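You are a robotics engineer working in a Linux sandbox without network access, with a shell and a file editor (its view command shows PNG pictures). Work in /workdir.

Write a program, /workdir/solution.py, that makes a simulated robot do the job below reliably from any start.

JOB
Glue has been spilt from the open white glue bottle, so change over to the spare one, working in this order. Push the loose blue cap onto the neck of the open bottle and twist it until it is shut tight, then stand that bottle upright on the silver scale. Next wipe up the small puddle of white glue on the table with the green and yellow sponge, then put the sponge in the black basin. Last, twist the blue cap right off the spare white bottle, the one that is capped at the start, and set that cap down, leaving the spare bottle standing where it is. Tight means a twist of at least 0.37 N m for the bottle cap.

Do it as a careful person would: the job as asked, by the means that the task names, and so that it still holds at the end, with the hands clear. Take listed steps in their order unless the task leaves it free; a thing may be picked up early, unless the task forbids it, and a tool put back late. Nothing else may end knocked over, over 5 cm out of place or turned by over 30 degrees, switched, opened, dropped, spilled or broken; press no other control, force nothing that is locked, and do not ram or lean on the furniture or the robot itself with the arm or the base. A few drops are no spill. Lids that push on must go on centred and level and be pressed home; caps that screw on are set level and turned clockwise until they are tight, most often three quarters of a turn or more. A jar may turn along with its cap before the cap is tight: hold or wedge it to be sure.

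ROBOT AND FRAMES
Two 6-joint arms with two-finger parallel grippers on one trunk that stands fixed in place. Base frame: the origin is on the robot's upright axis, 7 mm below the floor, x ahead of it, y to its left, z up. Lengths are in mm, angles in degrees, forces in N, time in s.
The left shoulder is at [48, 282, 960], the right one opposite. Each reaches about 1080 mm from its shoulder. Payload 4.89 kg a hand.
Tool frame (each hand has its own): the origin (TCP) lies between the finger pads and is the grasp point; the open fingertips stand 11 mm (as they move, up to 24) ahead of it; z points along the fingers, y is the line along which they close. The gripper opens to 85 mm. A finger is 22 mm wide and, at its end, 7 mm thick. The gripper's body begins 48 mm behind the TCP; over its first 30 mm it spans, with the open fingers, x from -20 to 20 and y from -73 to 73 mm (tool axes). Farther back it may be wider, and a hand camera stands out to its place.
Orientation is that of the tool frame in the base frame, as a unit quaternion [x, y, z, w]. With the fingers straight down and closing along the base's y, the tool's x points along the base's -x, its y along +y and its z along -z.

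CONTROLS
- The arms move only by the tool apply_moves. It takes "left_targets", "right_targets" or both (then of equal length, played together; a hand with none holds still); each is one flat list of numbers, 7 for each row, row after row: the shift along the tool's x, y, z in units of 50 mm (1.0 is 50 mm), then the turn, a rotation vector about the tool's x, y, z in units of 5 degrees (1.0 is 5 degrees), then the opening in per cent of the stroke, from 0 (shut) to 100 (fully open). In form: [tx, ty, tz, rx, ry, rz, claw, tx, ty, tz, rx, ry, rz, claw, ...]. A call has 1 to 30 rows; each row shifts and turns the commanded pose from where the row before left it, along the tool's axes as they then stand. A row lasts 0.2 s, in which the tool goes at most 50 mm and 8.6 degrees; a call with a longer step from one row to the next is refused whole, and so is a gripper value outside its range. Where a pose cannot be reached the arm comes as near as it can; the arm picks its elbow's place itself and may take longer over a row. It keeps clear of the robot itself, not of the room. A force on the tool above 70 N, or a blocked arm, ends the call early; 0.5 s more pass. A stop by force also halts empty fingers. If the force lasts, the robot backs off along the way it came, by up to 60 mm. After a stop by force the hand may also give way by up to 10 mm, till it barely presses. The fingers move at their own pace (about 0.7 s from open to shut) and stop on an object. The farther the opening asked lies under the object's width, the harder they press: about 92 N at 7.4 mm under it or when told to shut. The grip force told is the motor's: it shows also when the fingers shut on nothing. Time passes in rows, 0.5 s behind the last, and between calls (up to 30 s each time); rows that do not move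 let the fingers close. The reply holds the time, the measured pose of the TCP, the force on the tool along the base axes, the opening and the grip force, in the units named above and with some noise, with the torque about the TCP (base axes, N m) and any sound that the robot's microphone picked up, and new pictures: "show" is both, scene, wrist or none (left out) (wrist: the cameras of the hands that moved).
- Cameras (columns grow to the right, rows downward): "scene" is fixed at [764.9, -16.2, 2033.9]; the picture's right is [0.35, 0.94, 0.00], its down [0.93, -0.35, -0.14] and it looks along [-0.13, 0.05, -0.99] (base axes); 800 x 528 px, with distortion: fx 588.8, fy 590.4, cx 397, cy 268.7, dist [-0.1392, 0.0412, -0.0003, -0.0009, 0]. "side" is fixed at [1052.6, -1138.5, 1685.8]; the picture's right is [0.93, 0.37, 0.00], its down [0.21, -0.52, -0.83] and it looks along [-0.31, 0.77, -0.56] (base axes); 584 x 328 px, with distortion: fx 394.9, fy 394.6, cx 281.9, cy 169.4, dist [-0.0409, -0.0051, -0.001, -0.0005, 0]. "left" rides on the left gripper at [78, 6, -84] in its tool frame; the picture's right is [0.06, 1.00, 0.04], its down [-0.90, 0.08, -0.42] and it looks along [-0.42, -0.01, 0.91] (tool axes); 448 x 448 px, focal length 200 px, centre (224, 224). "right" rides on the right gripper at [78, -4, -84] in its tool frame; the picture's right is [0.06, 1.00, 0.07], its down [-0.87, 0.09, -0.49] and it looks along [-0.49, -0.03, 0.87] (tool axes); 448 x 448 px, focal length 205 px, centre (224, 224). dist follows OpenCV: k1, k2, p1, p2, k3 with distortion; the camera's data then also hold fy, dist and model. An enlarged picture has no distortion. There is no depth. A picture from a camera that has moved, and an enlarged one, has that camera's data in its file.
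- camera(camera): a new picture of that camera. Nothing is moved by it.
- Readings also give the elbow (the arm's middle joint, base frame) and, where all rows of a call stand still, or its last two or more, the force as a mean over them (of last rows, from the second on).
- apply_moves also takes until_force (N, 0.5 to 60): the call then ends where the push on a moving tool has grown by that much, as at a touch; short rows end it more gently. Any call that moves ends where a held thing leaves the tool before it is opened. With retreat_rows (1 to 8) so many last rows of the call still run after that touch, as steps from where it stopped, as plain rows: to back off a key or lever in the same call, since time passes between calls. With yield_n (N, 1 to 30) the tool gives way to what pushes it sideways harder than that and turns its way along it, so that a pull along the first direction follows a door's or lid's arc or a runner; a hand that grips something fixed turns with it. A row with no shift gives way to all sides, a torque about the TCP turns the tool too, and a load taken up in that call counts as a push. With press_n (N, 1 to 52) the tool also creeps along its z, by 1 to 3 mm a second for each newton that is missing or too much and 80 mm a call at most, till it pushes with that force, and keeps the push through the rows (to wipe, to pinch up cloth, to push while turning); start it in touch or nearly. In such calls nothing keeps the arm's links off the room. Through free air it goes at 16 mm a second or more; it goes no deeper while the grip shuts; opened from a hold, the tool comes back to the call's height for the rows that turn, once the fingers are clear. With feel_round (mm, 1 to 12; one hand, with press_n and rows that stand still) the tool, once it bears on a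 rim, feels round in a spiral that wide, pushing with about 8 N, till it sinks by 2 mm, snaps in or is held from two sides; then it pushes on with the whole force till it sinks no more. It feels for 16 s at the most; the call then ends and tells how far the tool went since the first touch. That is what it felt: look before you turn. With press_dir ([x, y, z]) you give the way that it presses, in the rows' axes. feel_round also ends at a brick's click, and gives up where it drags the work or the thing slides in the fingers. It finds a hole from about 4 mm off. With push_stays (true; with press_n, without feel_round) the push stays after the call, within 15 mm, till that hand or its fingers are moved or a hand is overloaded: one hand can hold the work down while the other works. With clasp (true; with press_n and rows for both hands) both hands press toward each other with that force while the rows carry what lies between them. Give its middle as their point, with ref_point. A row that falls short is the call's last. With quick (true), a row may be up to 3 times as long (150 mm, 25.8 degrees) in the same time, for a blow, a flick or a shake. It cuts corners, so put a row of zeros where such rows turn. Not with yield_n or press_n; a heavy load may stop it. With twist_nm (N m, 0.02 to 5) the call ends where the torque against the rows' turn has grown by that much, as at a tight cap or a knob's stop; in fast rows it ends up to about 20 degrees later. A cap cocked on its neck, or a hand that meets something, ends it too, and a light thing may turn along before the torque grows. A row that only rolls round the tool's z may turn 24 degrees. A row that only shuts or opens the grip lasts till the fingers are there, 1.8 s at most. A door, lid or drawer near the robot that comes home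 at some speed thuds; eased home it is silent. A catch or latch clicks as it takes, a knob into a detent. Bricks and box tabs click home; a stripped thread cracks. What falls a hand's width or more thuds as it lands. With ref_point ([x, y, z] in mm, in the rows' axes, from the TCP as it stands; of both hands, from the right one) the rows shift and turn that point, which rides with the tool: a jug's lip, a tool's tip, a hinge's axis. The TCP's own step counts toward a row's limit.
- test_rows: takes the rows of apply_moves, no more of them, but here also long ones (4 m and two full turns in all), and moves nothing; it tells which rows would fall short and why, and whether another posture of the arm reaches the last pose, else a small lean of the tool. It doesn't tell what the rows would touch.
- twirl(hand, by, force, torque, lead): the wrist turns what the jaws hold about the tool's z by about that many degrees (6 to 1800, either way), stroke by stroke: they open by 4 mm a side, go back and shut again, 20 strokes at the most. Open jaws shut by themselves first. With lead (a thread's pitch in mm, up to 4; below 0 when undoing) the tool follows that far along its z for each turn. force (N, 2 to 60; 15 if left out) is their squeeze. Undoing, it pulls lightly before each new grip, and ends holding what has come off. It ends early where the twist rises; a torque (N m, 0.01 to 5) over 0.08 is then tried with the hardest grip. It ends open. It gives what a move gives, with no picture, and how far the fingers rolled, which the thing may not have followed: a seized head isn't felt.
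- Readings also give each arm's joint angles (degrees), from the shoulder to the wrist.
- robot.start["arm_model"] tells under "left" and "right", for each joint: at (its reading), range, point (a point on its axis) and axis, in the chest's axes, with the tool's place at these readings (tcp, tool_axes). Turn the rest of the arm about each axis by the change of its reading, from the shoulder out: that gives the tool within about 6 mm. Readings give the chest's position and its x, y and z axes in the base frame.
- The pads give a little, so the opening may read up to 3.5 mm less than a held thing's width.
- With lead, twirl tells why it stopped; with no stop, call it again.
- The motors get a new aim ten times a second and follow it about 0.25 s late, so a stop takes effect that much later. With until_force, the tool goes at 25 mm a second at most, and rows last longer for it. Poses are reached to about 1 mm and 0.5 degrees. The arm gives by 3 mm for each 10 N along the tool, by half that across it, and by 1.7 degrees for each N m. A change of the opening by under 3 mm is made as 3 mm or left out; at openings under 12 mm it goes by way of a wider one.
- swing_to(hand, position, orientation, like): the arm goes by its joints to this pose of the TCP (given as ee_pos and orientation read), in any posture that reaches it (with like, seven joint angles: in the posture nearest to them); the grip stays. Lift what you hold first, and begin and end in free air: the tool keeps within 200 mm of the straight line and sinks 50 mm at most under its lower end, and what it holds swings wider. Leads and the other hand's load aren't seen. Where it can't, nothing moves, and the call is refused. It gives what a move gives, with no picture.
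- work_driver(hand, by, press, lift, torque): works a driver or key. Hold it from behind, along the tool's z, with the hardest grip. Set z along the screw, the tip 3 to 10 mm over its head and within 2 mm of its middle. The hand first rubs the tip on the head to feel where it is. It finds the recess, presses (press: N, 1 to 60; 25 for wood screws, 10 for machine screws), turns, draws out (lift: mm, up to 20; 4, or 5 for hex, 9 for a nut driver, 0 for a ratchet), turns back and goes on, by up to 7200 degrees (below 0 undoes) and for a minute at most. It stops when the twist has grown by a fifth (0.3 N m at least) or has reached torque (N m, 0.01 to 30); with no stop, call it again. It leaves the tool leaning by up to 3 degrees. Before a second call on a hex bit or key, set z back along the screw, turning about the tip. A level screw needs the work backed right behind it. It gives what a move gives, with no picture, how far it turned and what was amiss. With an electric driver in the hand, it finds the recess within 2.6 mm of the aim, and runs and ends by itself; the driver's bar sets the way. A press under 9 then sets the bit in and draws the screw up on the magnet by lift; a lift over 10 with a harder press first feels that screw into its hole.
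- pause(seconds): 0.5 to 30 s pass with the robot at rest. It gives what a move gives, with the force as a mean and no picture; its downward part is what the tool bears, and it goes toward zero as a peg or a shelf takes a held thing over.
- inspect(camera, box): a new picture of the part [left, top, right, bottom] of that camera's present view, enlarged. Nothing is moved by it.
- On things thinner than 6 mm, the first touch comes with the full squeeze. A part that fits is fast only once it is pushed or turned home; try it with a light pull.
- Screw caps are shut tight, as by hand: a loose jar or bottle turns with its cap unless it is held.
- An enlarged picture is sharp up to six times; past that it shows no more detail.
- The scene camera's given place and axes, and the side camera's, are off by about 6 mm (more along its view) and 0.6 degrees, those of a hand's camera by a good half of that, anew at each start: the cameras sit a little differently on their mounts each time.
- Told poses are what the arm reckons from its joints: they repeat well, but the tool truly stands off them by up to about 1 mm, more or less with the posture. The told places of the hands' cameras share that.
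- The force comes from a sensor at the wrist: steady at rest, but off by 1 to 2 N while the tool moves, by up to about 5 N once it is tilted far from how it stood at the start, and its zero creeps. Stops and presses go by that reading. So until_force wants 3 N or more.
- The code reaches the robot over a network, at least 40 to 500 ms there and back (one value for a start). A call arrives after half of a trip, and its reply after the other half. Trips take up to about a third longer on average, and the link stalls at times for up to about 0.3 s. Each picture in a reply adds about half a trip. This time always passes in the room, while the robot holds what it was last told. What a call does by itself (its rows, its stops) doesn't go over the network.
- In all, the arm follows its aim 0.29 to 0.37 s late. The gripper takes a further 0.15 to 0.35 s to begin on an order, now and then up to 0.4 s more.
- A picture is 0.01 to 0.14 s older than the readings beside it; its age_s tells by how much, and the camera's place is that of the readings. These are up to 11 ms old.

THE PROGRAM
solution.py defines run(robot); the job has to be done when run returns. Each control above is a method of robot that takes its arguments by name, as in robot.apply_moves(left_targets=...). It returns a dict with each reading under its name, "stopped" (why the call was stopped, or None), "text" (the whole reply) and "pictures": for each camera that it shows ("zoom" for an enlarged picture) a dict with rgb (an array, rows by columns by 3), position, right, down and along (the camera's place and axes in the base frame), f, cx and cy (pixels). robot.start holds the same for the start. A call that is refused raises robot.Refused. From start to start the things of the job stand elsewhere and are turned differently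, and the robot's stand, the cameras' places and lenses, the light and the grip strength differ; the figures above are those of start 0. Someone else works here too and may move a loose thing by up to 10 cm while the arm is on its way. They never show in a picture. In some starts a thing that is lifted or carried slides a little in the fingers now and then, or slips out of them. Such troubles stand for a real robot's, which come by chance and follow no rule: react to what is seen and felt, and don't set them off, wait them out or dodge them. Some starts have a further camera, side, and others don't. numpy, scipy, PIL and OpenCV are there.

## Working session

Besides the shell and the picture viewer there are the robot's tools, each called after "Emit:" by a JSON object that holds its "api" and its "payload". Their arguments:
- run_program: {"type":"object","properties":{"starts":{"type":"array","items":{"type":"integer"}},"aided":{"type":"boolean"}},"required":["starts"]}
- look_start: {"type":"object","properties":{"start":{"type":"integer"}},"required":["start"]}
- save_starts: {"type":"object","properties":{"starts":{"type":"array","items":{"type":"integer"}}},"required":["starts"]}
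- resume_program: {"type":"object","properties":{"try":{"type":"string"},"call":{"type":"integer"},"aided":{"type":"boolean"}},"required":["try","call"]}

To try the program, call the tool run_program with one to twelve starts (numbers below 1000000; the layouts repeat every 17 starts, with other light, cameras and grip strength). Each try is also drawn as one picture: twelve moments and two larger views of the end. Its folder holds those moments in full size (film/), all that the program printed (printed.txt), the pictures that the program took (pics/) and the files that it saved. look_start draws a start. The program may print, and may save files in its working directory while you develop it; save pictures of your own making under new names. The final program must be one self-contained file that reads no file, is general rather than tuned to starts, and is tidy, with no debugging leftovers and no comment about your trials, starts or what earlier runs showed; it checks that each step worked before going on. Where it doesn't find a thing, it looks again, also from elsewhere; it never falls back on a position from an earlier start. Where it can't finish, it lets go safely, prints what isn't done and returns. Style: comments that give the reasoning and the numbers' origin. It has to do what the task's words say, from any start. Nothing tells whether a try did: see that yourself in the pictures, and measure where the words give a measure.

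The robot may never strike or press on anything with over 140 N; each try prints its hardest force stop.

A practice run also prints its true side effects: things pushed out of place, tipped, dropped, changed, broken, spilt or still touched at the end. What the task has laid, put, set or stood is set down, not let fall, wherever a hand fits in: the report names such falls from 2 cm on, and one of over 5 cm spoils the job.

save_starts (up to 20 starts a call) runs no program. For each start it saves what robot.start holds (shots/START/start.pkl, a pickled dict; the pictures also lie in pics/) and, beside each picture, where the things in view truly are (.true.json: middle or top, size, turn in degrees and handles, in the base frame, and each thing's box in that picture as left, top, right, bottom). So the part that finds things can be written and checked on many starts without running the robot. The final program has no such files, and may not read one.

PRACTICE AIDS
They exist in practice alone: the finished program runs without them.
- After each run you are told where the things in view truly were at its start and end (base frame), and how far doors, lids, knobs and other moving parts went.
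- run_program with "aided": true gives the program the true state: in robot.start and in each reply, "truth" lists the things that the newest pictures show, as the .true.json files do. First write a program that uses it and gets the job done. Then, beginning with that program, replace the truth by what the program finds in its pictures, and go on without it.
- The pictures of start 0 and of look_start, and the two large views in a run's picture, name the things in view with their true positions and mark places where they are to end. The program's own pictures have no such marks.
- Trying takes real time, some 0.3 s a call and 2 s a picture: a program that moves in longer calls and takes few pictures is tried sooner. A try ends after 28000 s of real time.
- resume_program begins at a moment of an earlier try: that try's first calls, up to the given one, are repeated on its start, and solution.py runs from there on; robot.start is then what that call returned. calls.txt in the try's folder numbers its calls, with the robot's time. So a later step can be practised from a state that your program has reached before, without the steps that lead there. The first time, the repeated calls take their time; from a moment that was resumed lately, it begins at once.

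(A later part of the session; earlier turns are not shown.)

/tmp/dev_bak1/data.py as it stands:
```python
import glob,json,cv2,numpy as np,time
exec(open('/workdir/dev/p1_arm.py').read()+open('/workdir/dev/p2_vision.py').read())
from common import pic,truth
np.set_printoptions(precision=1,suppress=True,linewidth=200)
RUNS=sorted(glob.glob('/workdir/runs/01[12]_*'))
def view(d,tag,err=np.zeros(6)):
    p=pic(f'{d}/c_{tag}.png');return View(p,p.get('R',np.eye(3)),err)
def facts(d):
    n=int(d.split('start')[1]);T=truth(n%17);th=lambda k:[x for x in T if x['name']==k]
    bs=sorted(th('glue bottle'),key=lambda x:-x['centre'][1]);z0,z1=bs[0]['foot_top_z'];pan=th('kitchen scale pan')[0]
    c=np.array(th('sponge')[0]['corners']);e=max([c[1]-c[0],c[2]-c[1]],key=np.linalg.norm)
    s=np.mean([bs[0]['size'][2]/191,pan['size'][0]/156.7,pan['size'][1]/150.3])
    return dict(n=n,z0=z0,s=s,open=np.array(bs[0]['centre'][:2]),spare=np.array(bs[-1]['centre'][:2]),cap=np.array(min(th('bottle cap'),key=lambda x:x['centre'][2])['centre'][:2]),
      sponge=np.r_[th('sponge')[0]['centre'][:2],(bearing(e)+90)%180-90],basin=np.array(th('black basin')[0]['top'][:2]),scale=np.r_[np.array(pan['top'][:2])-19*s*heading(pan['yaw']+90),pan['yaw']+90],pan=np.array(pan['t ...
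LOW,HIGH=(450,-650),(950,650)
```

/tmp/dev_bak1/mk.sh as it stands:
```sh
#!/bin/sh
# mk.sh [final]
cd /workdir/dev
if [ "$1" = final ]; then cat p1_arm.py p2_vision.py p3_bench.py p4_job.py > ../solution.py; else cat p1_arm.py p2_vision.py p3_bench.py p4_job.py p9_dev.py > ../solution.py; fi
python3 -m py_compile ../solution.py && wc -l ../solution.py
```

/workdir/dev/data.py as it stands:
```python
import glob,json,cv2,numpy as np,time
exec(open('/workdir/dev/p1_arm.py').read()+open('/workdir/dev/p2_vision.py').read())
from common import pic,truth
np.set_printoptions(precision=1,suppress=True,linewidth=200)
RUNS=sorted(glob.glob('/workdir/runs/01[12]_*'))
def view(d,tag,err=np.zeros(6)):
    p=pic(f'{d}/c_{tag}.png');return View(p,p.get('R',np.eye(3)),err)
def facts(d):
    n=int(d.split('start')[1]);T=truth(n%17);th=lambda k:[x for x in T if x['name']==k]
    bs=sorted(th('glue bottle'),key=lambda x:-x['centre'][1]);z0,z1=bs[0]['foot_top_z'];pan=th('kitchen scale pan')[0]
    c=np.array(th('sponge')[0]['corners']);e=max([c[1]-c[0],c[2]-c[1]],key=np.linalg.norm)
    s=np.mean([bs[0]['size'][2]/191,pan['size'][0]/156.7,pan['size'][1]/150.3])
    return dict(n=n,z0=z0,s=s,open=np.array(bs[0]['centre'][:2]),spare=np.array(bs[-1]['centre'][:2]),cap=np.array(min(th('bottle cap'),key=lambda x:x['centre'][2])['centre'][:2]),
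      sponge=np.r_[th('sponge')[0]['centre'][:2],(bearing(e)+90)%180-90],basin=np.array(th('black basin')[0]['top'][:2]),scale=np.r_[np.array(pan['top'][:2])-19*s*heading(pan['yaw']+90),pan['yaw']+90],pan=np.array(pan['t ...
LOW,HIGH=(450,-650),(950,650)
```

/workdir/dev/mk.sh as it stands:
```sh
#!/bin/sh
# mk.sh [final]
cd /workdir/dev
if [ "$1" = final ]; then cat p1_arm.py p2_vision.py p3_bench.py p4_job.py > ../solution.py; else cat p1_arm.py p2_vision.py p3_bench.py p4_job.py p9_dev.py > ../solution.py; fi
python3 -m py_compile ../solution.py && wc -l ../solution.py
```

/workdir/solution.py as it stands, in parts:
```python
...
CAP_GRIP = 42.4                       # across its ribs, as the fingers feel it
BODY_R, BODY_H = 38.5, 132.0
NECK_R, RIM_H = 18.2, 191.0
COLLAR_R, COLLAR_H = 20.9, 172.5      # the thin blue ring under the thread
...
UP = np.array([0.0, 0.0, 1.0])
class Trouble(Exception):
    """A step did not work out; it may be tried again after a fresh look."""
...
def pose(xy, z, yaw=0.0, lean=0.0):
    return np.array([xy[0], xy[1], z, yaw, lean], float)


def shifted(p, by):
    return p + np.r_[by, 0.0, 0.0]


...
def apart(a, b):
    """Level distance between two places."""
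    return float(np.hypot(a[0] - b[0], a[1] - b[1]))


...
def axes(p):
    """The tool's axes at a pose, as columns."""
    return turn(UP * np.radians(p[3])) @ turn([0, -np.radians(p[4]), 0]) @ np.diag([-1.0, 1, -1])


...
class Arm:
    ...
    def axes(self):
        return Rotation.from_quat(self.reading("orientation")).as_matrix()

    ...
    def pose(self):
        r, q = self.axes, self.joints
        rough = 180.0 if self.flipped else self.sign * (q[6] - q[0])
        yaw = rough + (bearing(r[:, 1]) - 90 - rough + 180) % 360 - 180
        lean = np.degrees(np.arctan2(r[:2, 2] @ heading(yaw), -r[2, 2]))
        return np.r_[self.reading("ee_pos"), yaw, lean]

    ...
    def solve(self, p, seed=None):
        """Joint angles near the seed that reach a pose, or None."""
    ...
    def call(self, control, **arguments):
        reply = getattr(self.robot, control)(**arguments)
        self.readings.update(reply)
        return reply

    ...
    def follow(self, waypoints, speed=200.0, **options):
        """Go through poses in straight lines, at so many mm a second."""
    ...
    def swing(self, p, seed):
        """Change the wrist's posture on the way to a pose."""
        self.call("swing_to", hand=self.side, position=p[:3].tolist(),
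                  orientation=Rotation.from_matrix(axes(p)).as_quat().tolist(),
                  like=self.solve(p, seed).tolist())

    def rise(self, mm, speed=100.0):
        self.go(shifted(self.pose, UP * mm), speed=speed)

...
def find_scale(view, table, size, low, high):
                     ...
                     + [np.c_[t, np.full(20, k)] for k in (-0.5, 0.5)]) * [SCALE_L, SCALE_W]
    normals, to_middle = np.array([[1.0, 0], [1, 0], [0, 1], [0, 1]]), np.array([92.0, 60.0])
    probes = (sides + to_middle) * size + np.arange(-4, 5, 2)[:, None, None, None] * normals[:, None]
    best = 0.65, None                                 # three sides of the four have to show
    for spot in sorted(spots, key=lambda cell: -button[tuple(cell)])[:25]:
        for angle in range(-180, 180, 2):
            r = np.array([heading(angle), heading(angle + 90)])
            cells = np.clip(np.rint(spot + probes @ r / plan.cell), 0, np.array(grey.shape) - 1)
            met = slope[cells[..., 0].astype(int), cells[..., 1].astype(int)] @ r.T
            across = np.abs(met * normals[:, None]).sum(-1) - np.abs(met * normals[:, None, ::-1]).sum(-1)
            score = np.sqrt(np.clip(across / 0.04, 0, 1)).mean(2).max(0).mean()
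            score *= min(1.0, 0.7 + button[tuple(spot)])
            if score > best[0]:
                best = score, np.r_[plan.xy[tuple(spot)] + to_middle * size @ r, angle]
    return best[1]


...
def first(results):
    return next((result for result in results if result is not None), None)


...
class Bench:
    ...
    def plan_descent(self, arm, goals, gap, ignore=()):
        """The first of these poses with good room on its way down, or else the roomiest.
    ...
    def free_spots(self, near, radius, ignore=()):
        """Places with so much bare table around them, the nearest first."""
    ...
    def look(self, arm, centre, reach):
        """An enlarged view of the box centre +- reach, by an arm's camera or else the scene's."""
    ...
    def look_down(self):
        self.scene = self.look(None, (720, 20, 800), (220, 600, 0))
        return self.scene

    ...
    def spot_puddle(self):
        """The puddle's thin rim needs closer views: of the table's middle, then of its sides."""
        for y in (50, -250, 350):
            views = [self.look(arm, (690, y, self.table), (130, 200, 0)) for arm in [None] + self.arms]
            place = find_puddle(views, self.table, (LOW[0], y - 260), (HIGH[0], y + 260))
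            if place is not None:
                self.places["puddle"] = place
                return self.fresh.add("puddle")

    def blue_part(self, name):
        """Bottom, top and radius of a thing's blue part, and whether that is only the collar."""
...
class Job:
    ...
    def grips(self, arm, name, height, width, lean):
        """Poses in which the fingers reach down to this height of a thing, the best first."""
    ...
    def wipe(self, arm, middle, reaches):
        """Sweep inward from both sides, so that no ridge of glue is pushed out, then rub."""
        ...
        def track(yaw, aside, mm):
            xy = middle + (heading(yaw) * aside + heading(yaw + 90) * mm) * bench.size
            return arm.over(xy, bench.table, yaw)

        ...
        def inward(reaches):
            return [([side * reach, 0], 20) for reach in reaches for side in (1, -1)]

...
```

```bash
cd /workdir && cat dev/p4_job.py
```

```text
# ---------------------------------------------------------------------------------------------
# The job

TIGHT = 0.45                          # the 0.37 N m asked for, plus the wrist sensor's noise
FIRM = 0.85                           # the twist aimed for, if the grip can give it
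LEAD = 4.0                            # the thread's rise in one turn
TRIES = 5                             # for each step, with a fresh look between


class Job:
    def __init__(self, robot):
        self.bench = Bench(robot)
        self.left, self.right = self.bench.arms
        self.dropped = set()                      # what fell and has not been set down since
        self.unwiped = None                       # a view of the puddle before any wiping
        self.cap_in_doubt = False                 # whether it may lie hollow side up

    # Taking hold and letting go

    def wide(self, name):
        """An opening that passes a thing with 10 mm to spare on each side."""
        return min(STROKE, (SPONGE_W if name == "sponge" else CAP_GRIP) * self.bench.size + 20)

    def grips(self, arm, name, height, width, lean):
        """Poses in which the fingers reach down to this height of a thing, the best first."""
        place = self.bench.places[name]
        z = self.bench.ground(place) + height
        if name != "sponge":
            return [pinch(place, z, yaw, lean, width) for yaw in arm.yaws(place)]
        # Foam forgives a grip that is a little askew or off its middle.
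        ways = sorted(place[2] + [-180, 0, 180], key=lambda way: abs(way - arm.outward(place)))
        options = sorted(itertools.product((0, -10, 10, -20, 20), (0, -8, 8, -16, 16)),
                         key=np.linalg.norm)
        return [pinch(place[:2] + along * heading(place[2]), z, way + skew, lean, width)
                for along, skew in options for way in ways[:2]]

    def approach(self, arm, name, height, width):
        """Come down around a thing with open fingers, looking again on the way."""
        bench, gap = self.bench, self.wide(name)
        xy = bench.places[name]
        bench.travel(arm, arm.within_reach(pose(xy, bench.overhead + 10, arm.outward(xy))))
        bench.measure(arm, name, 30)
        goal = first(bench.plan_descent(arm, self.grips(arm, name, height, width, lean), gap, [name])
                     for lean in (0, 15, -15, 30, -30))
        if goal is None:
            raise Trouble(f"there is no room to grip the {name}")
        arm.grip(gap)
        bench.travel(arm, shifted(goal, UP * 45), [name])
        goal[:2] += bench.measure(arm, name, 10)
        arm.go(shifted(goal, UP * 25))
        if arm.touch_down(goal[2], force=6, speed=25):
            raise Trouble(f"the fingers met something on their way around the {name}")
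        bench.measure(arm, name, 12 if name == "sponge" else 4)

    def grip_cap(self, arm, name):
        """Shut the fingers on a cap, with the hardest grip: in a softer one it can tip."""
        arm.grip(0)
        if abs(arm.gap - CAP_GRIP * self.bench.size) > 3:
            raise Trouble(f"the fingers missed the {name}")

    def cap_level(self, top):
        """The TCP's height at which the fingertips end 3 mm above the rim of a cap."""
        size = self.bench.size
        return top - CAP_H * size + 3 + tip_lead(CAP_GRIP * size)

    def holds(self, arm):
        """Whether the hand still has its load.

        Fingers that lose a hard thing close further; those that lose a soft one go slack.
        """
        if arm.load and arm.reading("finger_force") < 2:
            arm.wait(6)                           # slack fingers may still be closing
        if arm.load and (arm.gap < arm.load.width - 5 or arm.reading("finger_force") < 2):
            self.dropped.add(arm.load.name)
            self.bench.places[arm.load.name] = arm.foot[:2]
            arm.load = None
        return arm.load is not None

    def check_load(self, arm):
        name = arm.load.name
        if not self.holds(arm):
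            raise Trouble(f"the {name} slipped out of the fingers")

    def lift(self, arm, name, foot, mm):
        """Raise a gripped thing, given the point that it stands on."""
        lean = 5 * round(arm.pose[4] / 5)
        foot = (foot - arm.pose[:3]) @ arm.axes * [1, 0, 1]       # the fingers have centred it
        balls = np.array(BALLS[name]) * self.bench.size
        balls[:, :3] = foot + balls[:, :3] @ axes(pose([0, 0], 0, 0, lean))
        arm.load = Load(name, arm.gap, lean, foot, balls)
        arm.rise(mm, speed=60)
        self.check_load(arm)

    def carry(self, arm, xy, yaw):
        """Bring the load, no higher than it has to go, to just above a place."""
        self.bench.travel(arm, arm.over(xy, self.bench.ground(xy) + 18, yaw), low=True)
        self.check_load(arm)

    def set_down(self, arm):
        """Lower the load until it rests, then let go and rise clear of it."""
        load, bench, (x, y, z) = arm.load, self.bench, arm.foot
        if not arm.touch_down(arm.pose[2] - z + bench.ground(arm.foot) - 12):
            raise Trouble(f"nothing took the {load.name}'s weight")
        bench.places[load.name] = np.array([x, y, arm.pose[3]] if load.name == "sponge" else [x, y])
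        arm.load = None
        self.dropped.discard(load.name)
        arm.grip(self.wide(load.name))
        arm.rise(50)

    def let_go(self, arm):
        bench = self.bench
        if arm.load:
            try:                                  # the trouble may be that something was moved
                bench.survey(*set(BOTTLES) - {arm.load.name})
            finally:
                self.put_aside(arm)
        elif arm.flipped:
            self.release_bottle(arm)
        elif bench.table and arm.pose[2] < bench.overhead - 10:
            arm.grip(max(arm.opening, arm.gap + 20 * (arm.reading("finger_force") > 2)))
            arm.rise(40)
        bench.park(arm)
        arm.grip(STROKE)

    def recover(self):
        """Set down what is carried, let go of what is held, and draw the hands back."""
        # A hand on a cap lets go before the one on the bottle, which then makes way for a load.
        for arm in sorted(self.bench.arms, key=lambda arm: (self.holds(arm), arm.flipped)):
            try:
                self.let_go(arm)
            except (Trouble, self.bench.robot.Refused) as trouble:
                print(f"Letting go: {trouble}")

    def put_aside(self, arm):
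        """Set the load down on the nearest free spot."""
        name = arm.load.name
        radius = {"cap": CAP_R, "sponge": SPONGE_L / 2}.get(name, BODY_R)
        goal = self.bench.plan_landing(arm, arm.foot, radius, self.wide(name))
        self.bench.travel(arm, shifted(goal, UP * 18), low=True)
        self.check_load(arm)
        self.set_down(arm)

    def take(self, arm, name):
        """Grip a thing from above and lift it; a bottle by its cap, or by its bare neck."""
        bench, size = self.bench, self.bench.size
        if name == "sponge":                      # half way up its sides, well above the glue
            self.approach(arm, name, 0.4 * SPONGE_H * size, 0.65 * SPONGE_W * size)
            arm.grip(0.65 * SPONGE_W * size)
        else:                                     # down to 3 mm above a cap's rim
            rim = 0 if name == "cap" else (CAPPED_H - CAP_H) * size
            self.approach(arm, name, rim + 3, CAP_GRIP * size)
            empty = arm.weigh()
            if bench.capped.get(name, True):
                self.grip_cap(arm, name)
            else:
                arm.grip(2 * NECK_R * size - 8)
        xy = bench.places[name][:2]
        # The squeezed sponge bulges by about 3 mm.
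        self.lift(arm, name, np.r_[xy, bench.ground(xy) - 3 * (name == "sponge")], 20)
        if name in BOTTLES and arm.weigh() > empty - 1:           # it weighs some 3 to 4 N
            arm.load = None
            raise Trouble(f"the {name} did not come up with the hand")

    def pick(self, arm, name):
        """Get a thing into an upright hand; from a tight spot it is first moved into the open."""
        self.take(arm, name)
        if arm.load.lean:
            self.put_aside(arm)
            self.take(arm, name)
        if arm.load.lean:
            raise Trouble(f"there is no room for a straight grip on the {name}")

    def right_cap(self, arm):
        """Feel whether the loose cap lies hollow side up, and if so turn it over."""
        bench, size = self.bench, self.bench.size
        self.pick(arm, "cap")
        xy, stages = self.plan_turn_over(arm)
        self.carry(arm, xy, stages[0][0][3])
        self.set_down(arm)
        bench.measure(arm, "cap", 4)
        top = bench.table + CAP_H * size
        if bench.feel(arm, bench.places["cap"], top, arm.pose[3]) > top - 7:
            return
        arm.grip(CAP_GRIP * size + 10)            # so near, the fingers keep it from rolling off
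        bench.travel(arm, stages[0][0], ["cap"])
        for above, grip, turned in stages:
            arm.go(above, grip, speed=60)
            self.grip_cap(arm, "cap")
            arm.go(above, turned, speed=60)
            arm.touch_down(turned[2] - 35)
            arm.grip(CAP_GRIP * size + 10)
        arm.rise(30)
        bench.park(arm)

    def plan_turn_over(self, arm):
        """A spot with room for two quarter turns of the cap, which stands on its edge between.

        Each stage is a pose above the grip, the grip, and the first pose tipped by 90 degrees.
        """
        bench, gap = self.bench, CAP_GRIP * self.bench.size
        lying, on_edge = bench.table + CAP_H * bench.size / 2, bench.table + gap / 2
        leans = 35, -55                           # the camera allows less lean than the other side
        for xy in bench.free_spots(arm.foot, 35)[::3]:
            for yaw in arm.yaws(xy):
                stages = []
                for lean, z in zip(leans, (lying, on_edge)):
                    # Each grip is the one that the cap needs at the end at which it lies flat.
                    flat = pinch(xy, bench.table + 3, yaw, lean, gap)
                    middle = (np.r_[xy, lying] - flat[:3]) @ axes(flat)
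                    stages.append([placing(middle, xy, on_edge + 14, yaw, leans[0]),
                                   placing(middle, xy, z, yaw, leans[0]),
                                   placing(middle, xy, on_edge + 14, yaw, leans[1])])
                if bench.clearance(arm, [stages[0][1], flat], gap=self.wide("cap")) > ROOM / 2:
                    return xy, stages
        raise Trouble("there is no room to turn the cap over")

    # One hand holds a bottle while the other turns its cap

    def can_work(self, turner, name, xy):
        """Whether this hand could lift the cap off a bottle there, while the other holds it."""
        bench = self.bench
        lifted = self.cap_level(bench.ground(xy) + CAPPED_H * bench.size) + 25
        return (turner.reaches(xy, lifted)
                and bench.plan_hold(bench.other(turner), name, xy) is not None)

    def hold_bottle(self, turner, name, direction):
        """Grip a bottle's body with the other hand, guided by the camera of the one above it."""
        bench, holder = self.bench, self.bench.other(turner)
        above = turner.within_reach(pose(bench.places[name], bench.overhead + 15))
        bench.travel(turner, turner.wound(above, direction))
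        if turner.load:
            self.check_load(turner)
        bench.measure(turner, name, 30)
        goal = bench.plan_hold(holder, name, bench.places[name])
        if goal is None:
            raise Trouble(f"there is no room to hold the {name}")
        holder.grip(STROKE)
        bench.travel(holder, backed_off(goal, 110))
        # The open fingers pass the bottle by only 4 mm a side, so the aim is checked on the way.
        for back in (55, 3):
            bench.measure(turner, name, 6)
            goal[:2] = bench.places[name]
            holder.go(backed_off(goal, back), speed=80)
        bench.measure(turner, name, 8)
        # 25 N on the body resist about twice the twist needed, and don't crush it. How far
        # under its width that takes depends on the grip's strength.
        width = 2 * BODY_R * bench.size
        for under in (8, 11.2, 14.4):
            holder.grip(width - under)
            if holder.reading("finger_force") > 25:
                break
        if holder.reading("finger_force") < 8:
            raise Trouble(f"the {holder.side} hand has no hold on the {name}")
        bench.measure(turner, name, 10)

    def hold_harder(self, holder):
        """For a bottle that turns along with its cap: 3 mm add some 25 N."""
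        if holder.reading("finger_force") < 60:
            holder.grip(holder.opening - 3.2)

    def release_bottle(self, holder):
        holder.grip(STROKE)
        if holder.pose[2] < self.bench.overhead - 10:
            nearest = min(apart(holder.pose, self.bench.places[name]) for name in BOTTLES)
            holder.go(backed_off(holder.pose, max(110 - nearest, 0)), speed=100)
        self.bench.park(holder)

    def sight_cap(self, arm):
        """See how the cap sits in the hand: the fingers centre it one way only, and it may slide."""
        bench, foot, size = self.bench, arm.foot, self.bench.size
        view = bench.look(arm, foot, (40, 40, 20))
        found = find_blue(view, foot, 25, foot[2], foot[2] + CAP_H * size, CAP_R * size, slack=0.2)
        if not found:
            raise Trouble("the cap does not sit straight in the fingers")
        # How large it looks tells how far along the line of sight it is.
        x, y, radius = found[0]
        foot = view.origin + ([x, y, foot[2]] - view.origin) * CAP_R * size / radius
        arm.load = arm.load._replace(foot=(foot - arm.pose[:3]) @ arm.axes * [1, 0, 1])

    def seat_cap(self, arm, name):
        """Push the carried cap over the neck until it rests on the thread."""
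        bench, size, xy = self.bench, self.bench.size, self.bench.places[name]
        rim = bench.ground(xy) + RIM_H * size
        self.check_load(arm)
        self.sight_cap(arm)
        arm.go(arm.over(xy, rim + 15, arm.pose[3]), speed=100)
        self.check_load(arm)
        # A cap that goes over the neck sinks 10 mm below the rim; one that rides on it doesn't.
        touched = arm.touch_down(arm.pose[2] - 35, force=5)
        for push in (12, 25, 45):
            if arm.foot[2] > rim - 5.5 * size:
                arm.wait(3, press_n=push, feel_round=5)
        if not touched or arm.foot[2] > rim - 5.5 * size:
            self.cap_in_doubt = True
            arm.rise(40)
            raise Trouble("the cap would not go onto the neck")
        slid = arm.pose[2] - self.cap_level(arm.foot[2] + CAP_H * size)
        arm.load, bench.capped[name] = None, True
        del bench.places["cap"]
        self.dropped.discard("cap")
        if slid > 4:
            arm.grip(self.wide("cap"))
            arm.rise(-slid, speed=40)
            self.grip_cap(arm, "cap")

    def regrip(self, arm, direction):
        """Take a cap afresh with the wrist wound back."""
        arm.grip(arm.gap + 14)
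        arm.screw(-direction * (arm.roll_room(-direction) - 5), 0, 20)
        self.grip_cap(arm, "cap")

    def wrench(self, arm, zero):
        """Turn on degree by degree, reading the twist at rest; gives the most that it reached.

        A stiff cap drags at up to 0.5 N m over its last 15 degrees, so it is only surely home
        at a twist well above that, or when the fingers have slid on for twice as far.
        """
        most = 0.0
        for degree in range(1, 37):
            if arm.roll_room(1) < 2:
                self.regrip(arm, 1)
            arm.screw(1, LEAD, 1)
            most = max(most, arm.reading("moment")[2] - zero)
            if most > FIRM:
                break
            if degree % 9 == 0:
                self.hold_harder(self.bench.other(arm))
        return most

    def tighten(self, arm):
        """Screw a seated cap home."""
        zero, turned = arm.reading("moment")[2], 0.0
        for _ in range(20):
            # The twist climbs by 0.23 N m a degree at the end, and a stop takes a third of a
            # second. So slow down well before the three quarters of a turn that threads have.
            stroke, per_row = (230 - turned, 8) if turned < 200 else (45, 1.5)
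            stroke, before = min(stroke, arm.roll_room(1) - 12), arm.pose[3]
            stopped = arm.screw(stroke, LEAD, per_row, press_n=8, twist_nm=0.3)
            turned += before - arm.pose[3]
            if stopped or arm.reading("moment")[2] - zero > 0.25:
                if turned < 90:
                    raise Trouble("the cap jammed at the start of its thread")
                if self.wrench(arm, zero) > TIGHT:
                    return
            if arm.roll_room(1) < 25 or (not stopped and before - arm.pose[3] < stroke - 10):
                self.regrip(arm, 1)
        raise Trouble("the cap does not get tight")

    def unscrew(self, arm, name):
        """Twist a held bottle's cap off and lift it clear."""
        bench, size = self.bench, self.bench.size
        top = bench.ground(bench.places[name]) + CAPPED_H * size
        arm.grip(self.wide("cap"))
        arm.go(pose(bench.places[name], self.cap_level(top) + 25, arm.pose[3]))
        if arm.touch_down(self.cap_level(top), force=6, speed=25):
            raise Trouble("the fingers met something on their way around the cap")
        self.grip_cap(arm, "cap")
        hang = arm.pose[2] - top + CAP_H * size
        for _ in range(4):
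            arm.screw(-20, LEAD, 2)
            arm.screw(-arm.roll_room(-1), LEAD, 8)
            # A cap that is still in its thread answers a light pull within a few mm.
            low = arm.pose
            if not arm.follow([shifted(low, UP * 14)], 15, until_force=8):
                bench.capped[name] = False
                return self.lift(arm, "cap", arm.pose[:3] - UP * hang, 10)
            arm.go(low)
            self.hold_harder(bench.other(arm))
            self.regrip(arm, -1)
        raise Trouble(f"the cap does not come off the {name}")

    # The steps

    def shut_bottle(self):
        bench, arm, name = self.bench, self.left, "used bottle"
        bench.survey(name)
        if bench.capped[name]:
            # A cap that is on but not known to be tight may be cocked: it goes on afresh.
            self.take_cap_off(arm, name)
        bench.survey(name, "cap")
        self.cap_in_doubt |= "cap" in self.dropped
        if self.cap_in_doubt:
            self.right_cap(arm)
            self.cap_in_doubt = False
        if not self.can_work(arm, name, bench.places[name]):
            self.make_room(arm, name)
        self.right.swing(bench.level_rest(self.right), arm.FLIPPED)
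        self.pick(arm, "cap")
        self.hold_bottle(arm, name, 1)
        self.seat_cap(arm, name)
        self.tighten(arm)
        arm.grip(self.wide("cap"))
        arm.rise(50)
        bench.measure(arm, name, 8)               # the outline fits only a level cap that is home
        self.release_bottle(self.right)

    def make_room(self, arm, name):
        """Stand the open bottle where both hands can get at it."""
        bench = self.bench
        spot = first(xy for xy in bench.free_spots((680, 100), 55, [name])
                     if self.can_work(arm, name, xy))
        if spot is None:
            raise Trouble(f"there is no place where both hands reach the {name}")
        self.take(arm, name)
        self.carry(arm, spot, arm.pose[3])
        self.set_down(arm)

    def pan(self):
        """The middle of the scale's pan: the display takes up the first 38 mm of its length."""
        scale = self.bench.places["scale"]
        return scale[:2] + 19 * self.bench.size * heading(scale[2])

    def weigh_bottle(self):
        bench, arm, name = self.bench, self.left, "used bottle"
        bench.survey(name)
        if apart(bench.places[name], self.pan()) > 35 or name in self.dropped:
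            self.take(arm, name)
            self.carry(arm, self.pan(), arm.pose[3])
            if bench.has_moved("scale"):
                self.carry(arm, self.pan(), arm.pose[3])
            self.set_down(arm)
            bench.measure(arm, name, 10)          # its cap is seen at a standing bottle's height
            bench.survey(name)
        if apart(bench.places[name], self.pan()) > 35:            # its foot has to be on the pan
            raise Trouble(f"the {name} is not on the pan")

    def wipe(self, arm, middle, reaches):
        """Sweep inward from both sides, so that no ridge of glue is pushed out, then rub."""
        bench = self.bench
        widest = 0.75 * reaches[0] + 30

        def track(yaw, aside, mm):
            xy = middle + (heading(yaw) * aside + heading(yaw + 90) * mm) * bench.size
            return arm.over(xy, bench.table, yaw)

        def room(line):
            return bench.clearance(arm, [track(*line, -widest), track(*line, widest)], ["puddle"])

        # Strokes along the table's edge (yaw 0) are preferred: they can't run over it. The
        # sponge is some 40 mm longer than the puddle is wide, so its line may pass a bit aside.
        for aside in (0, -8, 8, -16, 16):
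            line = max(((yaw, aside) for yaw in range(-120, 121, 10)),
                       key=lambda line: room(line) - abs(line[0]) / 30)
            if room(line) > TIGHT_ROOM:
                break
        else:
            raise Trouble("there is no room to wipe")

        def inward(reaches):
            return [([side * reach, 0], 20) for reach in reaches for side in (1, -1)]

        # Rubbing leaves a last bead at either end, which two more sweeps take in.
        rub = 0.75 * reaches[0]
        for marks, speed in inward(reaches) + [([0, rub, -rub, rub, -rub, 0], 45)] + inward([widest]):
            bench.travel(arm, shifted(track(*line, marks[0]), UP * 16), ["puddle"], low=True)
            self.check_load(arm)
            arm.go(shifted(track(*line, marks[0]), UP * 3), speed=40)
            arm.wait(6, press_n=8)
            level = arm.pose[2] - track(*line, 0)[2]
            if arm.follow([shifted(track(*line, mm), UP * level) for mm in marks[1:]], speed, press_n=8):
                raise Trouble("the wiping was stopped")
            arm.rise(18)

    def wipe_up(self):
        bench, arm = self.bench, self.right
        bench.survey("sponge")
        self.pick(arm, "sponge")
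        # Held high, the sponge is out of the way of the other hand's slanting view.
        puddle, aside = bench.places["puddle"], shifted(arm.pose, UP * 130)
        bench.park(self.left)

        def view():
            bench.travel(arm, aside, low=True)
            self.check_load(arm)
            return bench.look(self.left, [*puddle, bench.table], (100, 100, 0))

        self.unwiped = self.unwiped or view()
        self.wipe(arm, puddle, (60, 35, 35))
        for _ in range(5):
            drops = find_glue(self.unwiped, view(), bench.table, puddle)
            if not drops:
                return
            self.wipe(arm, drops[0], (35,))
        print("Some marks on the table do not wipe off.")

    def basin_offset(self):
        """A small step from the middle of the basin's floor, away from any pale litter on it."""
        bench = self.bench
        basin = bench.places["basin"]
        floor = Plan(bench.scene, bench.ground(basin), basin - 110, basin + 110, 2.0)
        litter = floor.xy[(floor.rgb.min(2) > 0.4) & (floor.distance(basin) < 110 * bench.size)]
        return 12 * heading(bearing(basin - litter.mean(0))) if len(litter) else np.zeros(2)

    def sponge_is_stowed(self):
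        bench = self.bench
        bench.survey("sponge", "basin")
        return apart(bench.places["sponge"], bench.places["basin"]) < (BASIN_R - 50) * bench.size

    def stow_sponge(self):
        bench, arm = self.bench, self.right
        if not arm.load:
            if self.sponge_is_stowed() and "sponge" not in self.dropped:
                return
            self.dropped.discard("sponge")        # against the basin's wall it can't be had again
            self.take(arm, "sponge")
        offset, basin = self.basin_offset(), bench.places["basin"]
        over_rim = bench.table + BASIN_H * bench.size + 30
        bench.travel(arm, arm.over(basin + offset, over_rim, arm.outward(basin)), low=True)
        bench.has_moved("basin")
        self.carry(arm, bench.places["basin"] + offset, arm.pose[3])
        self.set_down(arm)
        if not self.sponge_is_stowed():
            raise Trouble("the sponge is not in the basin")

    def take_cap_off(self, arm, name):
        bench, holder = self.bench, self.bench.other(arm)
        holder.swing(bench.level_rest(holder), holder.FLIPPED)
        self.hold_bottle(arm, name, -1)
        self.unscrew(arm, name)
        self.release_bottle(holder)
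        self.check_load(arm)
        self.put_aside(arm)

    def open_spare(self):
        bench, name = self.bench, "spare bottle"
        bench.survey(name)
        if bench.capped[name]:
            arm = first(arm for arm in (self.right, self.left)
                        if self.can_work(arm, name, bench.places[name]))
            if arm is None:
                raise Trouble(f"the two hands can't both reach the {name}")
            self.take_cap_off(arm, name)
        bench.survey(*BOTTLES, "cap")
        if bench.capped[name]:
            raise Trouble(f"the {name} still has its cap on")
        if "cap" in self.dropped:
            arm = self.left if bench.places["cap"][1] > 0 else self.right
            self.pick(arm, "cap")
            self.put_aside(arm)
            bench.survey("cap")


def run(robot):
    job = Job(robot)
    steps = [("find the things", job.bench.gauge),
             ("cap the open bottle", job.shut_bottle),
             ("stand it on the scale", job.weigh_bottle),
             ("wipe up the glue", job.wipe_up),
             ("put the sponge in the basin", job.stow_sponge),
             ("take the spare bottle's cap off and set it down", job.open_spare)]
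    for number, (title, step) in enumerate(steps):
        for _ in range(TRIES):
            try:
                step()
                print(f"Done: {title}")
                break
            except (Trouble, robot.Refused) as trouble:
                print(f"Trying to {title}: {trouble}")
                job.recover()
        else:
            print("Not done: " + "; ".join(title for title, _ in steps[number:]))
            return
```

```bash
cd /workdir && cat dev/p9_dev.py; cat dev/chk.py; ls runs/025_start67 | head -80; tail -30 runs/025_start67/printed.txt
```

```text
# ---- dev tracing (not in the final file)
import time as _t, traceback as _tb, json as _json
np.set_printoptions(precision=1,suppress=True,linewidth=250)
_log=open('log.txt','w');_depth=[0];_st={'n':0,'pic':0}
def _f(x):
    if isinstance(x,Arm): return x.side[0].upper()
    if isinstance(x,Load): return f'{x.name} w{x.width:.1f} f{x.foot}'
    if isinstance(x,(float,np.floating)): return f'{x:.1f}'
    if isinstance(x,np.ndarray): return str(x) if x.size<9 else f'<{len(x)}>'
    if isinstance(x,(list,tuple)): return '('+','.join(_f(y) for y in x[:8])+')'
    if isinstance(x,Camera): return 'v'
    return str(x)
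def LOG(*a): _log.write(' '*_depth[0]+' '.join(str(x) for x in a)+'\n');_log.flush()
def _wrap(cls,name,after=None):
    fn=getattr(cls,name) if cls else globals()[name]
    def w(*a,**k):
        LOG(f"[{_st['n']}]",name,*[_f(x) for x in a[1 if cls else 0:]],*[f'{q}={_f(v)}' for q,v in k.items()]);_depth[0]+=1
        try:
            r=fn(*a,**k)
            if r is not None: LOG('->',_f(r))
            if after: LOG('=',after(*a))
            return r
        except Exception as e: LOG('!!',repr(e));raise
        finally: _depth[0]-=1
    if cls: setattr(cls,name,w)
    else: globals()[name]=w
_as=lambda a,*_:f"p{a.pose} F{a.reading('force')} Mz {a.reading('moment')[2]} gap {a.gap} ff {a.reading('finger_force')} t {a.readings['time_s']}"
for _n in 'grip touch_down screw weigh swing'.split(): _wrap(Arm,_n,_as)
for _n in 'travel plan_hold plan_landing sight feel'.split(): _wrap(Bench,_n)
for _n in 'survey gauge circle true_up'.split(): _wrap(Bench,_n,lambda b,*_:f"z{b.table:.1f} s{b.size:.3f} "+' '.join(f'{k}{v}' for k,v in b.places.items())+f' {list(b.capped.values())} L{b.left.mount_error} R{b.right.mount_error} S{b.scene_error[:2]}')
for _n in [n for n in vars(Job) if not n.startswith('_') and n not in('cap_level','wide','grips','sight_cap','pan','check_load','wound','cap_load','bottle_load')]: _wrap(Job,_n)
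_wrap(None,'find_glue');_wrap(Job,'sight_cap',lambda j,a:_f(a.load))
_call=Arm.call
def _c(self,control,**k):
    r=_call(self,control,**k);_st['n']+=1
    ex=[l for l in r['text'].split('\n') if l and not l.startswith(('left_','right_','chest','time_s'))]
    if control=='inspect':
        p=r['pictures']['zoom'];tag=f"z{_st['n']:03d}_{k['camera']}";LOG('pic',tag)
        cv2.imwrite(tag+'.png',p['rgb'][...,::-1]);d={q:np.asarray(v).tolist() for q,v in p.items() if q!='rgb'}
        b=_st['bench'];a={'left':b.left,'right':b.right}.get(k['camera'])
        d.update(table=b.table,size=b.size,err=(a.mount_error if a else b.scene_error).tolist(),places={q:np.asarray(v).tolist() for q,v in b.places.items()})
        if a: d.update(tcp=a.pose.tolist(),R=a.axes.tolist())
        _json.dump(d,open(tag+'.json','w'))
    else:
        ex=[l.split('; the commanded')[0] for l in ex if 'joints allow' not in l]
        if ex: LOG('  say:',' | '.join(ex)[:200])
    for t in r.get('truth') or []:
        if t['name'] in('glue bottle','bottle cap','sponge'):
            key=f"{t['name']} {t.get('centre')} {t.get('yaw')} {t.get('tilt')}"
            if key not in _st: _st[key]=1;LOG(f"   truth[{_st['n']}]",key)
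    return r
Arm.call=_c
_bi=Bench.__init__
def _b(self,robot): _st['bench']=self;_bi(self,robot)
Bench.__init__=_b
_run=run
def run(robot):
    try: _run(robot)
    except SystemError: pass
    except Exception: print(_tb.format_exc()[-900:])
    print('t',_st['bench'].left.readings['time_s'],'calls',_st['n'],'cpu %.0f'%_t.process_time())
# ---- injected troubles for testing: INJECT maps layout's spare-bottle key -> action
# per run: largest distance of each thing on the map from its layout place before it is handled; tightening; grips
import sys,re,glob,numpy as np
sys.path.insert(0,'/workdir/dev')
from data import facts
for d in sys.argv[1:]:
    F=facts(d);T=open(d+'/log.txt').read();out=[]
    for nm,k,end in(('used bottle','open','] lift L used'),('spare bottle','spare','@@'),('cap','cap','] lift L cap'),('sponge','sponge','] lift R sponge'),('scale','scale','@@'),('basin','basin','@@')):
        t=T.split(end)[0];t=t[t.find('] plan_landing'):]
        P=[np.array(m.split()[:2],float) for m in re.findall(r' '+nm+r'\[([^\]]*)\]',t)]
        out.append(f"{k} {max([np.linalg.norm(p-F[k][:2]) for p in P] or [-1]):3.0f}")
    m=re.findall(r'= z([\d.]+) s([\d.]+)',T)
    t=T.split('] tighten')[-1].split('release_bottle')[0];P=re.findall(r'= p\[([^\]]*)\].*?Mz (\S+) gap \S+ ff (\S+)',t)
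    y0=re.findall(r'= p\[([^\]]*)\]',T.rsplit('] tighten',1)[0])
    s=f"turn {float(y0[-1].split()[3])-float(P[-1][0].split()[3]):.0f} Mz {max(float(p[1]) for p in P):.2f} n{len(P)} ff {P[0][2]}" if '] tighten' in T else ''
    print(d.split('/')[-1],f"dz {float(m[-1][0])-F['z0']:4.1f} ds {float(m[-1][1])/F['s']:.3f}",*out,s,'wipes',T.count('] wipe R'),'last',(re.findall(r'find_glue.*\n *(?:-> (.*))?',T) or ['?'])[-1][:30],*set(re.findall(r'say:.*?((?:sound|heard|microphone)[^|\n]*)',T)))
calls.txt
film
film.png
log.txt
pics
printed.txt
solution.py
z003_scene.json
z003_scene.png
z004_left.json
z004_left.png
z005_right.json
z005_right.png
z006_scene.json
z006_scene.png
z009_left.json
z009_left.png
z011_left.json
z011_left.png
z014_left.json
z014_left.png
z016_left.json
z016_left.png
z018_scene.json
z018_scene.png
z019_scene.json
z019_scene.png
z020_left.json
z020_left.png
z021_right.json
z021_right.png
z022_scene.json
z022_scene.png
z023_scene.json
z023_scene.png
z024_left.json
z024_left.png
z025_right.json
z025_right.png
z034_right.json
z034_right.png
z036_right.json
z036_right.png
z039_right.json
z039_right.png
z041_right.json
z041_right.png
z048_scene.json
z048_scene.png
z049_left.json
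z049_left.png
z050_right.json
z050_right.png
z051_scene.json
z051_scene.png
z054_left.json
z054_left.png
z057_left.json
z057_left.png
z060_left.json
z060_left.png
z074_scene.json
z074_scene.png
z075_left.json
z075_left.png
z076_right.json
z076_right.png
z077_scene.json
z077_scene.png
z078_scene.json
z078_scene.png
z079_left.json
z079_left.png
z080_right.json
z080_right.png
z081_scene.json
z081_scene.png
z084_scene.json
z084_scene.png
z085_left.json
Done: find the things
INJECT drop cap at [816.9 179.1 222.9]
Trying to cap the open bottle: the left hand did not arrive (left the tool)
Trying to cap the open bottle: can't find the cap
Trying to cap the open bottle: can't find the cap
Trying to cap the open bottle: can't find the cap
Trying to cap the open bottle: can't find the cap
Not done: cap the open bottle; stand it on the scale; wipe up the glue; put the sponge in the basin; take the spare bottle's cap off and set it down
t 245.7 calls 169 cpu 17
```

```bash
cd /workdir && dev/mk.sh final && grep -n "INJECT\|truth" solution.py; grep -n "truth" runs/025_start67/log.txt | tail -8; ls runs/025_start67/film
```

```text
1620 ../solution.py
3:     truth[1] glue bottle [819.0, 177.0, 801.0] -81.0 0
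4:     truth[1] sponge [658.0, -102.0, 733.0] None None
5:     truth[1] glue bottle [764.0, -62.0, 801.0] -10.0 0
6:     truth[1] bottle cap [764.0, -62.0, 880.0] -10.0 0
18:      truth[8] bottle cap [679.0, 206.0, 725.0] -75.0 0
133:       truth[63] bottle cap [679.0, 206.0, 745.0] -75.0 0
138:      truth[64] bottle cap [770.0, 189.0, 943.0] 59.0 0
00_0s.png
01_23s.png
02_34s.png
03_54s.png
04_77s.png
05_89s.png
06_108s.png
07_133s.png
08_161s.png
09_188s.png
10_212s.png
11_246s.png
```

View /workdir/runs/025_start67/z074_scene.png

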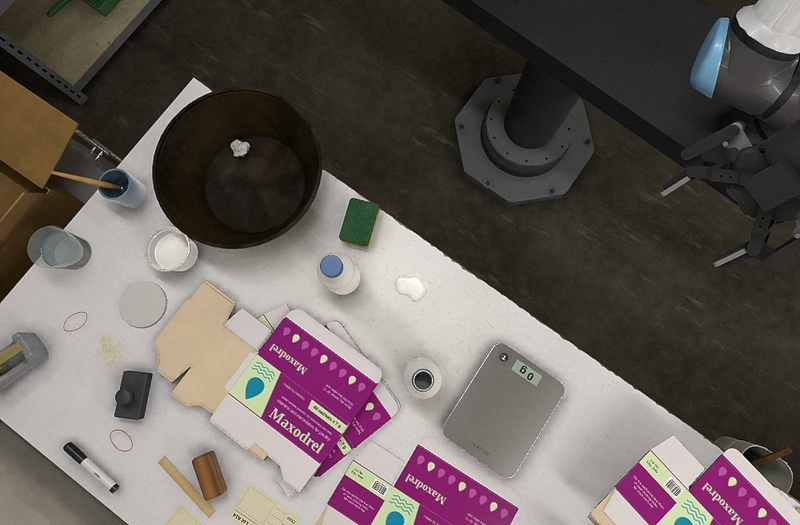

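View /workdir/runs/025_start67/film.png

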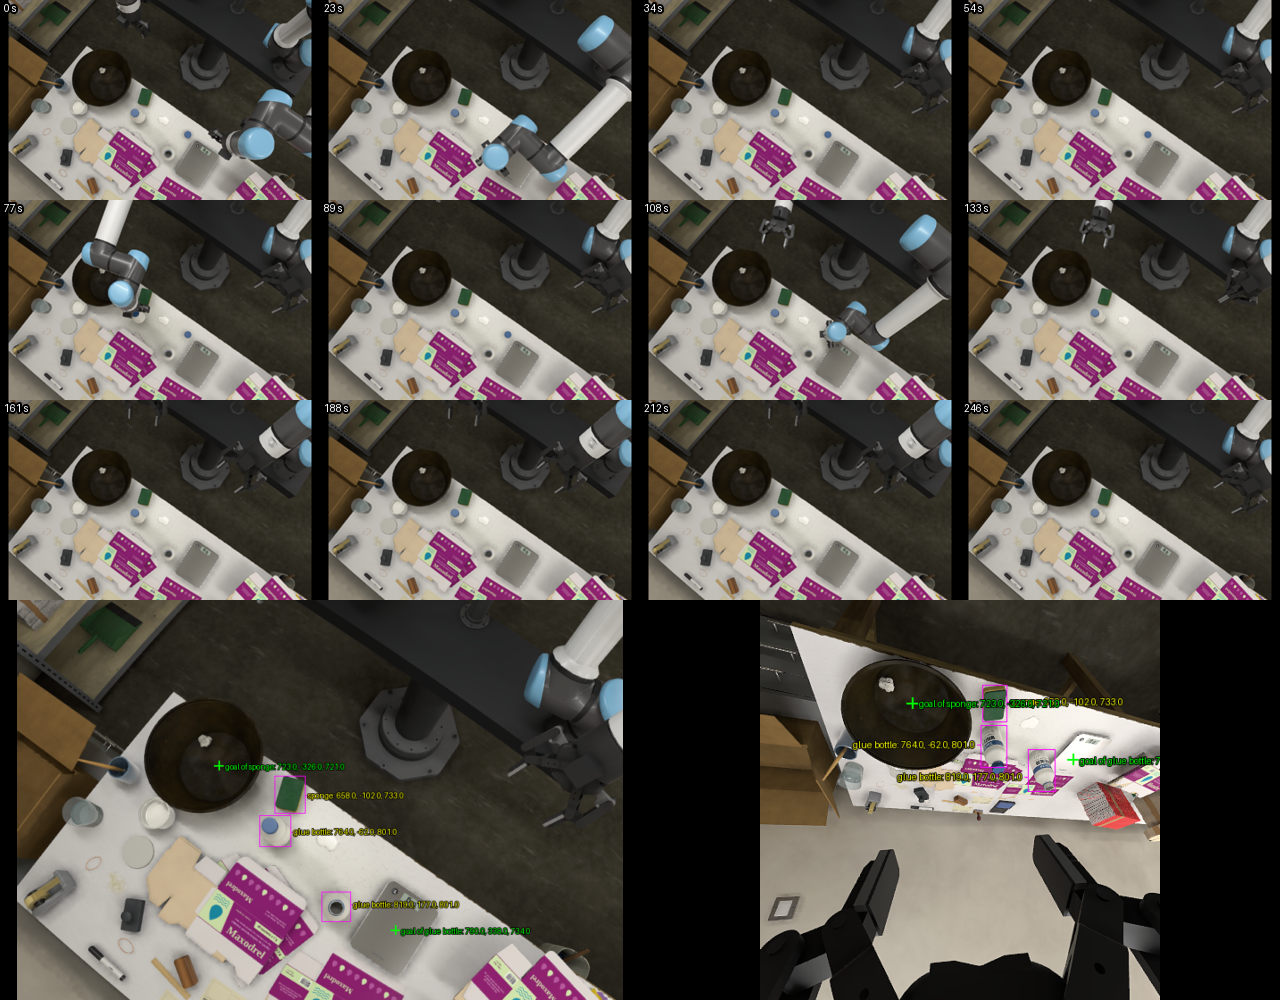

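```bash
cd /workdir; awk 'length > 100 {print FILENAME":"FNR": "length": "$0}' dev/p[1-4]*.py; python3 -m pyflakes solution.py 2>&1 | head; python3 - <<'E'
import re
s=open('/workdir/solution.py').read()
for n in set(re.findall(r'def (\w+)',s))|set(re.findall(r'\b([A-Z][A-Z_]{2,})\b',s)):
    if len(re.findall(r'\b'+n+r'\b',s))<2: print('unused',n)
E
cat dev/ed.py
```

```text
dev/p1_arm.py:109: 101:                   [-44, side * 9, -95, 17], [-44, side * 9, -118, 17]]    # a box opposite the camera
dev/p2_vision.py:139: 103:         if (close.mean() > 0.7 and sectors >= (7 if ring else 12) and off < slack + 0.6 / (radius * px)
dev/p2_vision.py:268: 101:     probes = (sides + to_middle) * size + np.arange(-4, 5, 2)[:, None, None, None] * normals[:, None]
dev/p2_vision.py:275: 106:             across = np.abs(met * normals[:, None]).sum(-1) - np.abs(met * normals[:, None, ::-1]).sum(-1)
dev/p2_vision.py:322: 108:         return plan.grey / (cv2.medianBlur(np.clip(plan.grey * 170, 1, 255).astype(np.uint8), 21) / 170) - 1
dev/p3_bench.py:229: 101:             views = [self.look_down()] + [self.look(arm, (720, arm.sign * 180, 880), (140, 370, 130))
dev/p3_bench.py:276: 103:             views = [self.look(arm, (690, y, self.table), (130, 200, 0)) for arm in [None] + self.arms]
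dev/p4_job.py:45: 101:         goal = first(bench.plan_descent(arm, self.grips(arm, name, height, width, lean), gap, [name])
dev/p4_job.py:271: 101:         """See how the cap sits in the hand: the fingers centre it one way only, and it may slide."""
dev/p4_job.py:456: 102:         for marks, speed in inward(reaches) + [([0, rub, -rub, rub, -rub, 0], 45)] + inward([widest]):
dev/p4_job.py:462: 105:             if arm.follow([shifted(track(*line, mm), UP * level) for mm in marks[1:]], speed, press_n=8):
python3.13: No module named pyflakes
unused RETR_EXTERNAL
unused BODY_H
unused INTER_LINEAR
unused CHAIN_APPROX_NONE
unused BORDER_REPLICATE
unused MORPH_CLOSE
def sub(f,a,b,n=1):
    f='/workdir/dev/'+f;p=open(f).read();assert p.count(a)>=1,('missing',a[:60]);assert n==0 or p.count(a)==n,('count',p.count(a),a[:60]);open(f,'w').write(p.replace(a,b))
def span(f,a,z,b):
    f='/workdir/dev/'+f;p=open(f).read();assert p.count(a)==1,('count',p.count(a),a[:60]);i=p.index(a);k=p.index(z,i+1) if z else len(p);open(f,'w').write(p[:i]+b+p[k:])
A,V,B,J='p1_arm.py','p2_vision.py','p3_bench.py','p4_job.py'
```

```bash
cd /workdir && cp -r dev /tmp/dev_backup_$(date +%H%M) && python3 - <<'E'
import sys; sys.path.insert(0,'dev'); from ed import *
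sub(A,"BODY_R, BODY_H = 38.5, 132.0\n","BODY_R = 38.5\n")
sub(A,"[-44, side * 9, -118, 17]]    # a box opposite the camera","[-44, side * 9, -118, 17]]      # a box on the far side")
sub(A,'''        """Change the wrist's posture on the way to a pose."""
        self.call("swing_to", hand=self.side, position=p[:3].tolist(),
                  orientation=Rotation.from_matrix(axes(p)).as_quat().tolist(),
                  like=self.solve(p, seed).tolist())''','''        """Change the wrist's posture on the way to a pose."""
        joints = self.solve(p, seed)
        if joints is None:
            raise Trouble(f"the {self.side} wrist can't change its posture")
        self.call("swing_to", hand=self.side, position=p[:3].tolist(),
                  orientation=Rotation.from_matrix(axes(p)).as_quat().tolist(),
                  like=joints.tolist())''')
sub(V,'''        if (close.mean() > 0.7 and sectors >= (7 if ring else 12) and off < slack + 0.6 / (radius * px)
                and bool(mask[int(v), int(u)]) != ring and apart(fit.x, near) <= within
                and (best is None or off < best[0])):''','''        if (close.mean() > 0.7 and sectors >= (7 if ring else 12)
                and off < slack + 0.6 / (radius * px) and bool(mask[int(v), int(u)]) != ring
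                and apart(fit.x, near) <= within and (best is None or off < best[0])):''')
sub(V,'''    probes = (sides + to_middle) * size + np.arange(-4, 5, 2)[:, None, None, None] * normals[:, None]
''','''    leeway = np.arange(-4, 5, 2)[:, None, None, None] * normals[:, None]
    probes = (sides + to_middle) * size + leeway
''')
sub(V,'''            met = slope[cells[..., 0].astype(int), cells[..., 1].astype(int)] @ r.T
            across = np.abs(met * normals[:, None]).sum(-1) - np.abs(met * normals[:, None, ::-1]).sum(-1)
''','''            met = np.abs(slope[cells[..., 0].astype(int), cells[..., 1].astype(int)] @ r.T)
            across = (met * (normals - normals[:, ::-1])[:, None]).sum(-1)    # less the slope along
''')
sub(V,'''        return plan.grey / (cv2.medianBlur(np.clip(plan.grey * 170, 1, 255).astype(np.uint8), 21) / 170) - 1
''','''        ground = cv2.medianBlur(np.clip(plan.grey * 170, 1, 255).astype(np.uint8), 21) / 170
        return plan.grey / ground - 1
''')
sub(B,'''            views = [self.look_down()] + [self.look(arm, (720, arm.sign * 180, 880), (140, 370, 130))
                                          for arm in self.arms]
''','''            views = [self.look_down()]
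            for arm in self.arms:                 # each takes in its own side and the middle
                views.append(self.look(arm, (720, arm.sign * 180, 880), (140, 370, 130)))
''')
sub(B,'''            views = [self.look(arm, (690, y, self.table), (130, 200, 0)) for arm in [None] + self.arms]
''','''            views = [self.look(arm, (690, y, self.table), (130, 200, 0))
                     for arm in [None] + self.arms]
''')
sub(B,'''                self.places["puddle"] = place
                return self.fresh.add("puddle")
''','''                self.places["puddle"] = place
                self.fresh.add("puddle")
                return
''')
sub(J,'''        goal = first(bench.plan_descent(arm, self.grips(arm, name, height, width, lean), gap, [name])
                     for lean in (0, 15, -15, 30, -30))
''','''        choices = (self.grips(arm, name, height, width, lean) for lean in (0, 15, -15, 30, -30))
        goal = first(bench.plan_descent(arm, grips, gap, [name]) for grips in choices)
''')
sub(J,'"""See how the cap sits in the hand: the fingers centre it one way only, and it may slide."""','"""See how the cap sits in the hand: the jaws centre it one way only, and it may slide."""')
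sub(J,'''        for marks, speed in inward(reaches) + [([0, rub, -rub, rub, -rub, 0], 45)] + inward([widest]):
''','''        strokes = inward(reaches) + [([0, rub, -rub, rub, -rub, 0], 45)] + inward([widest])
        for marks, speed in strokes:
''')
sub(J,'''            if arm.follow([shifted(track(*line, mm), UP * level) for mm in marks[1:]], speed, press_n=8):
''','''            path = [shifted(track(*line, mm), UP * level) for mm in marks[1:]]
            if arm.follow(path, speed, press_n=8):
''')
sub(J,'''            if not drops:
                return
            self.wipe(arm, drops[0], (35,))
        print("Some marks on the table do not wipe off.")
''','''            if not drops:
                return
            self.wipe(arm, drops[0], (35,))
        print("In doubt: marks still showed on the table before the last wipe")
''')
sub(J,'''        bench = self.bench
        spot = first(xy for xy in bench.free_spots((680, 100), 55, [name])
''','''        bench, ahead = self.bench, (680, 100)     # here both arms are well short of full stretch
        spot = first(xy for xy in bench.free_spots(ahead, 55, [name])
''')
E
dev/mk.sh final; awk 'length > 100 {print FILENAME":"FNR": "length": "$0}' solution.py
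```

```text
1630 ../solution.py
```

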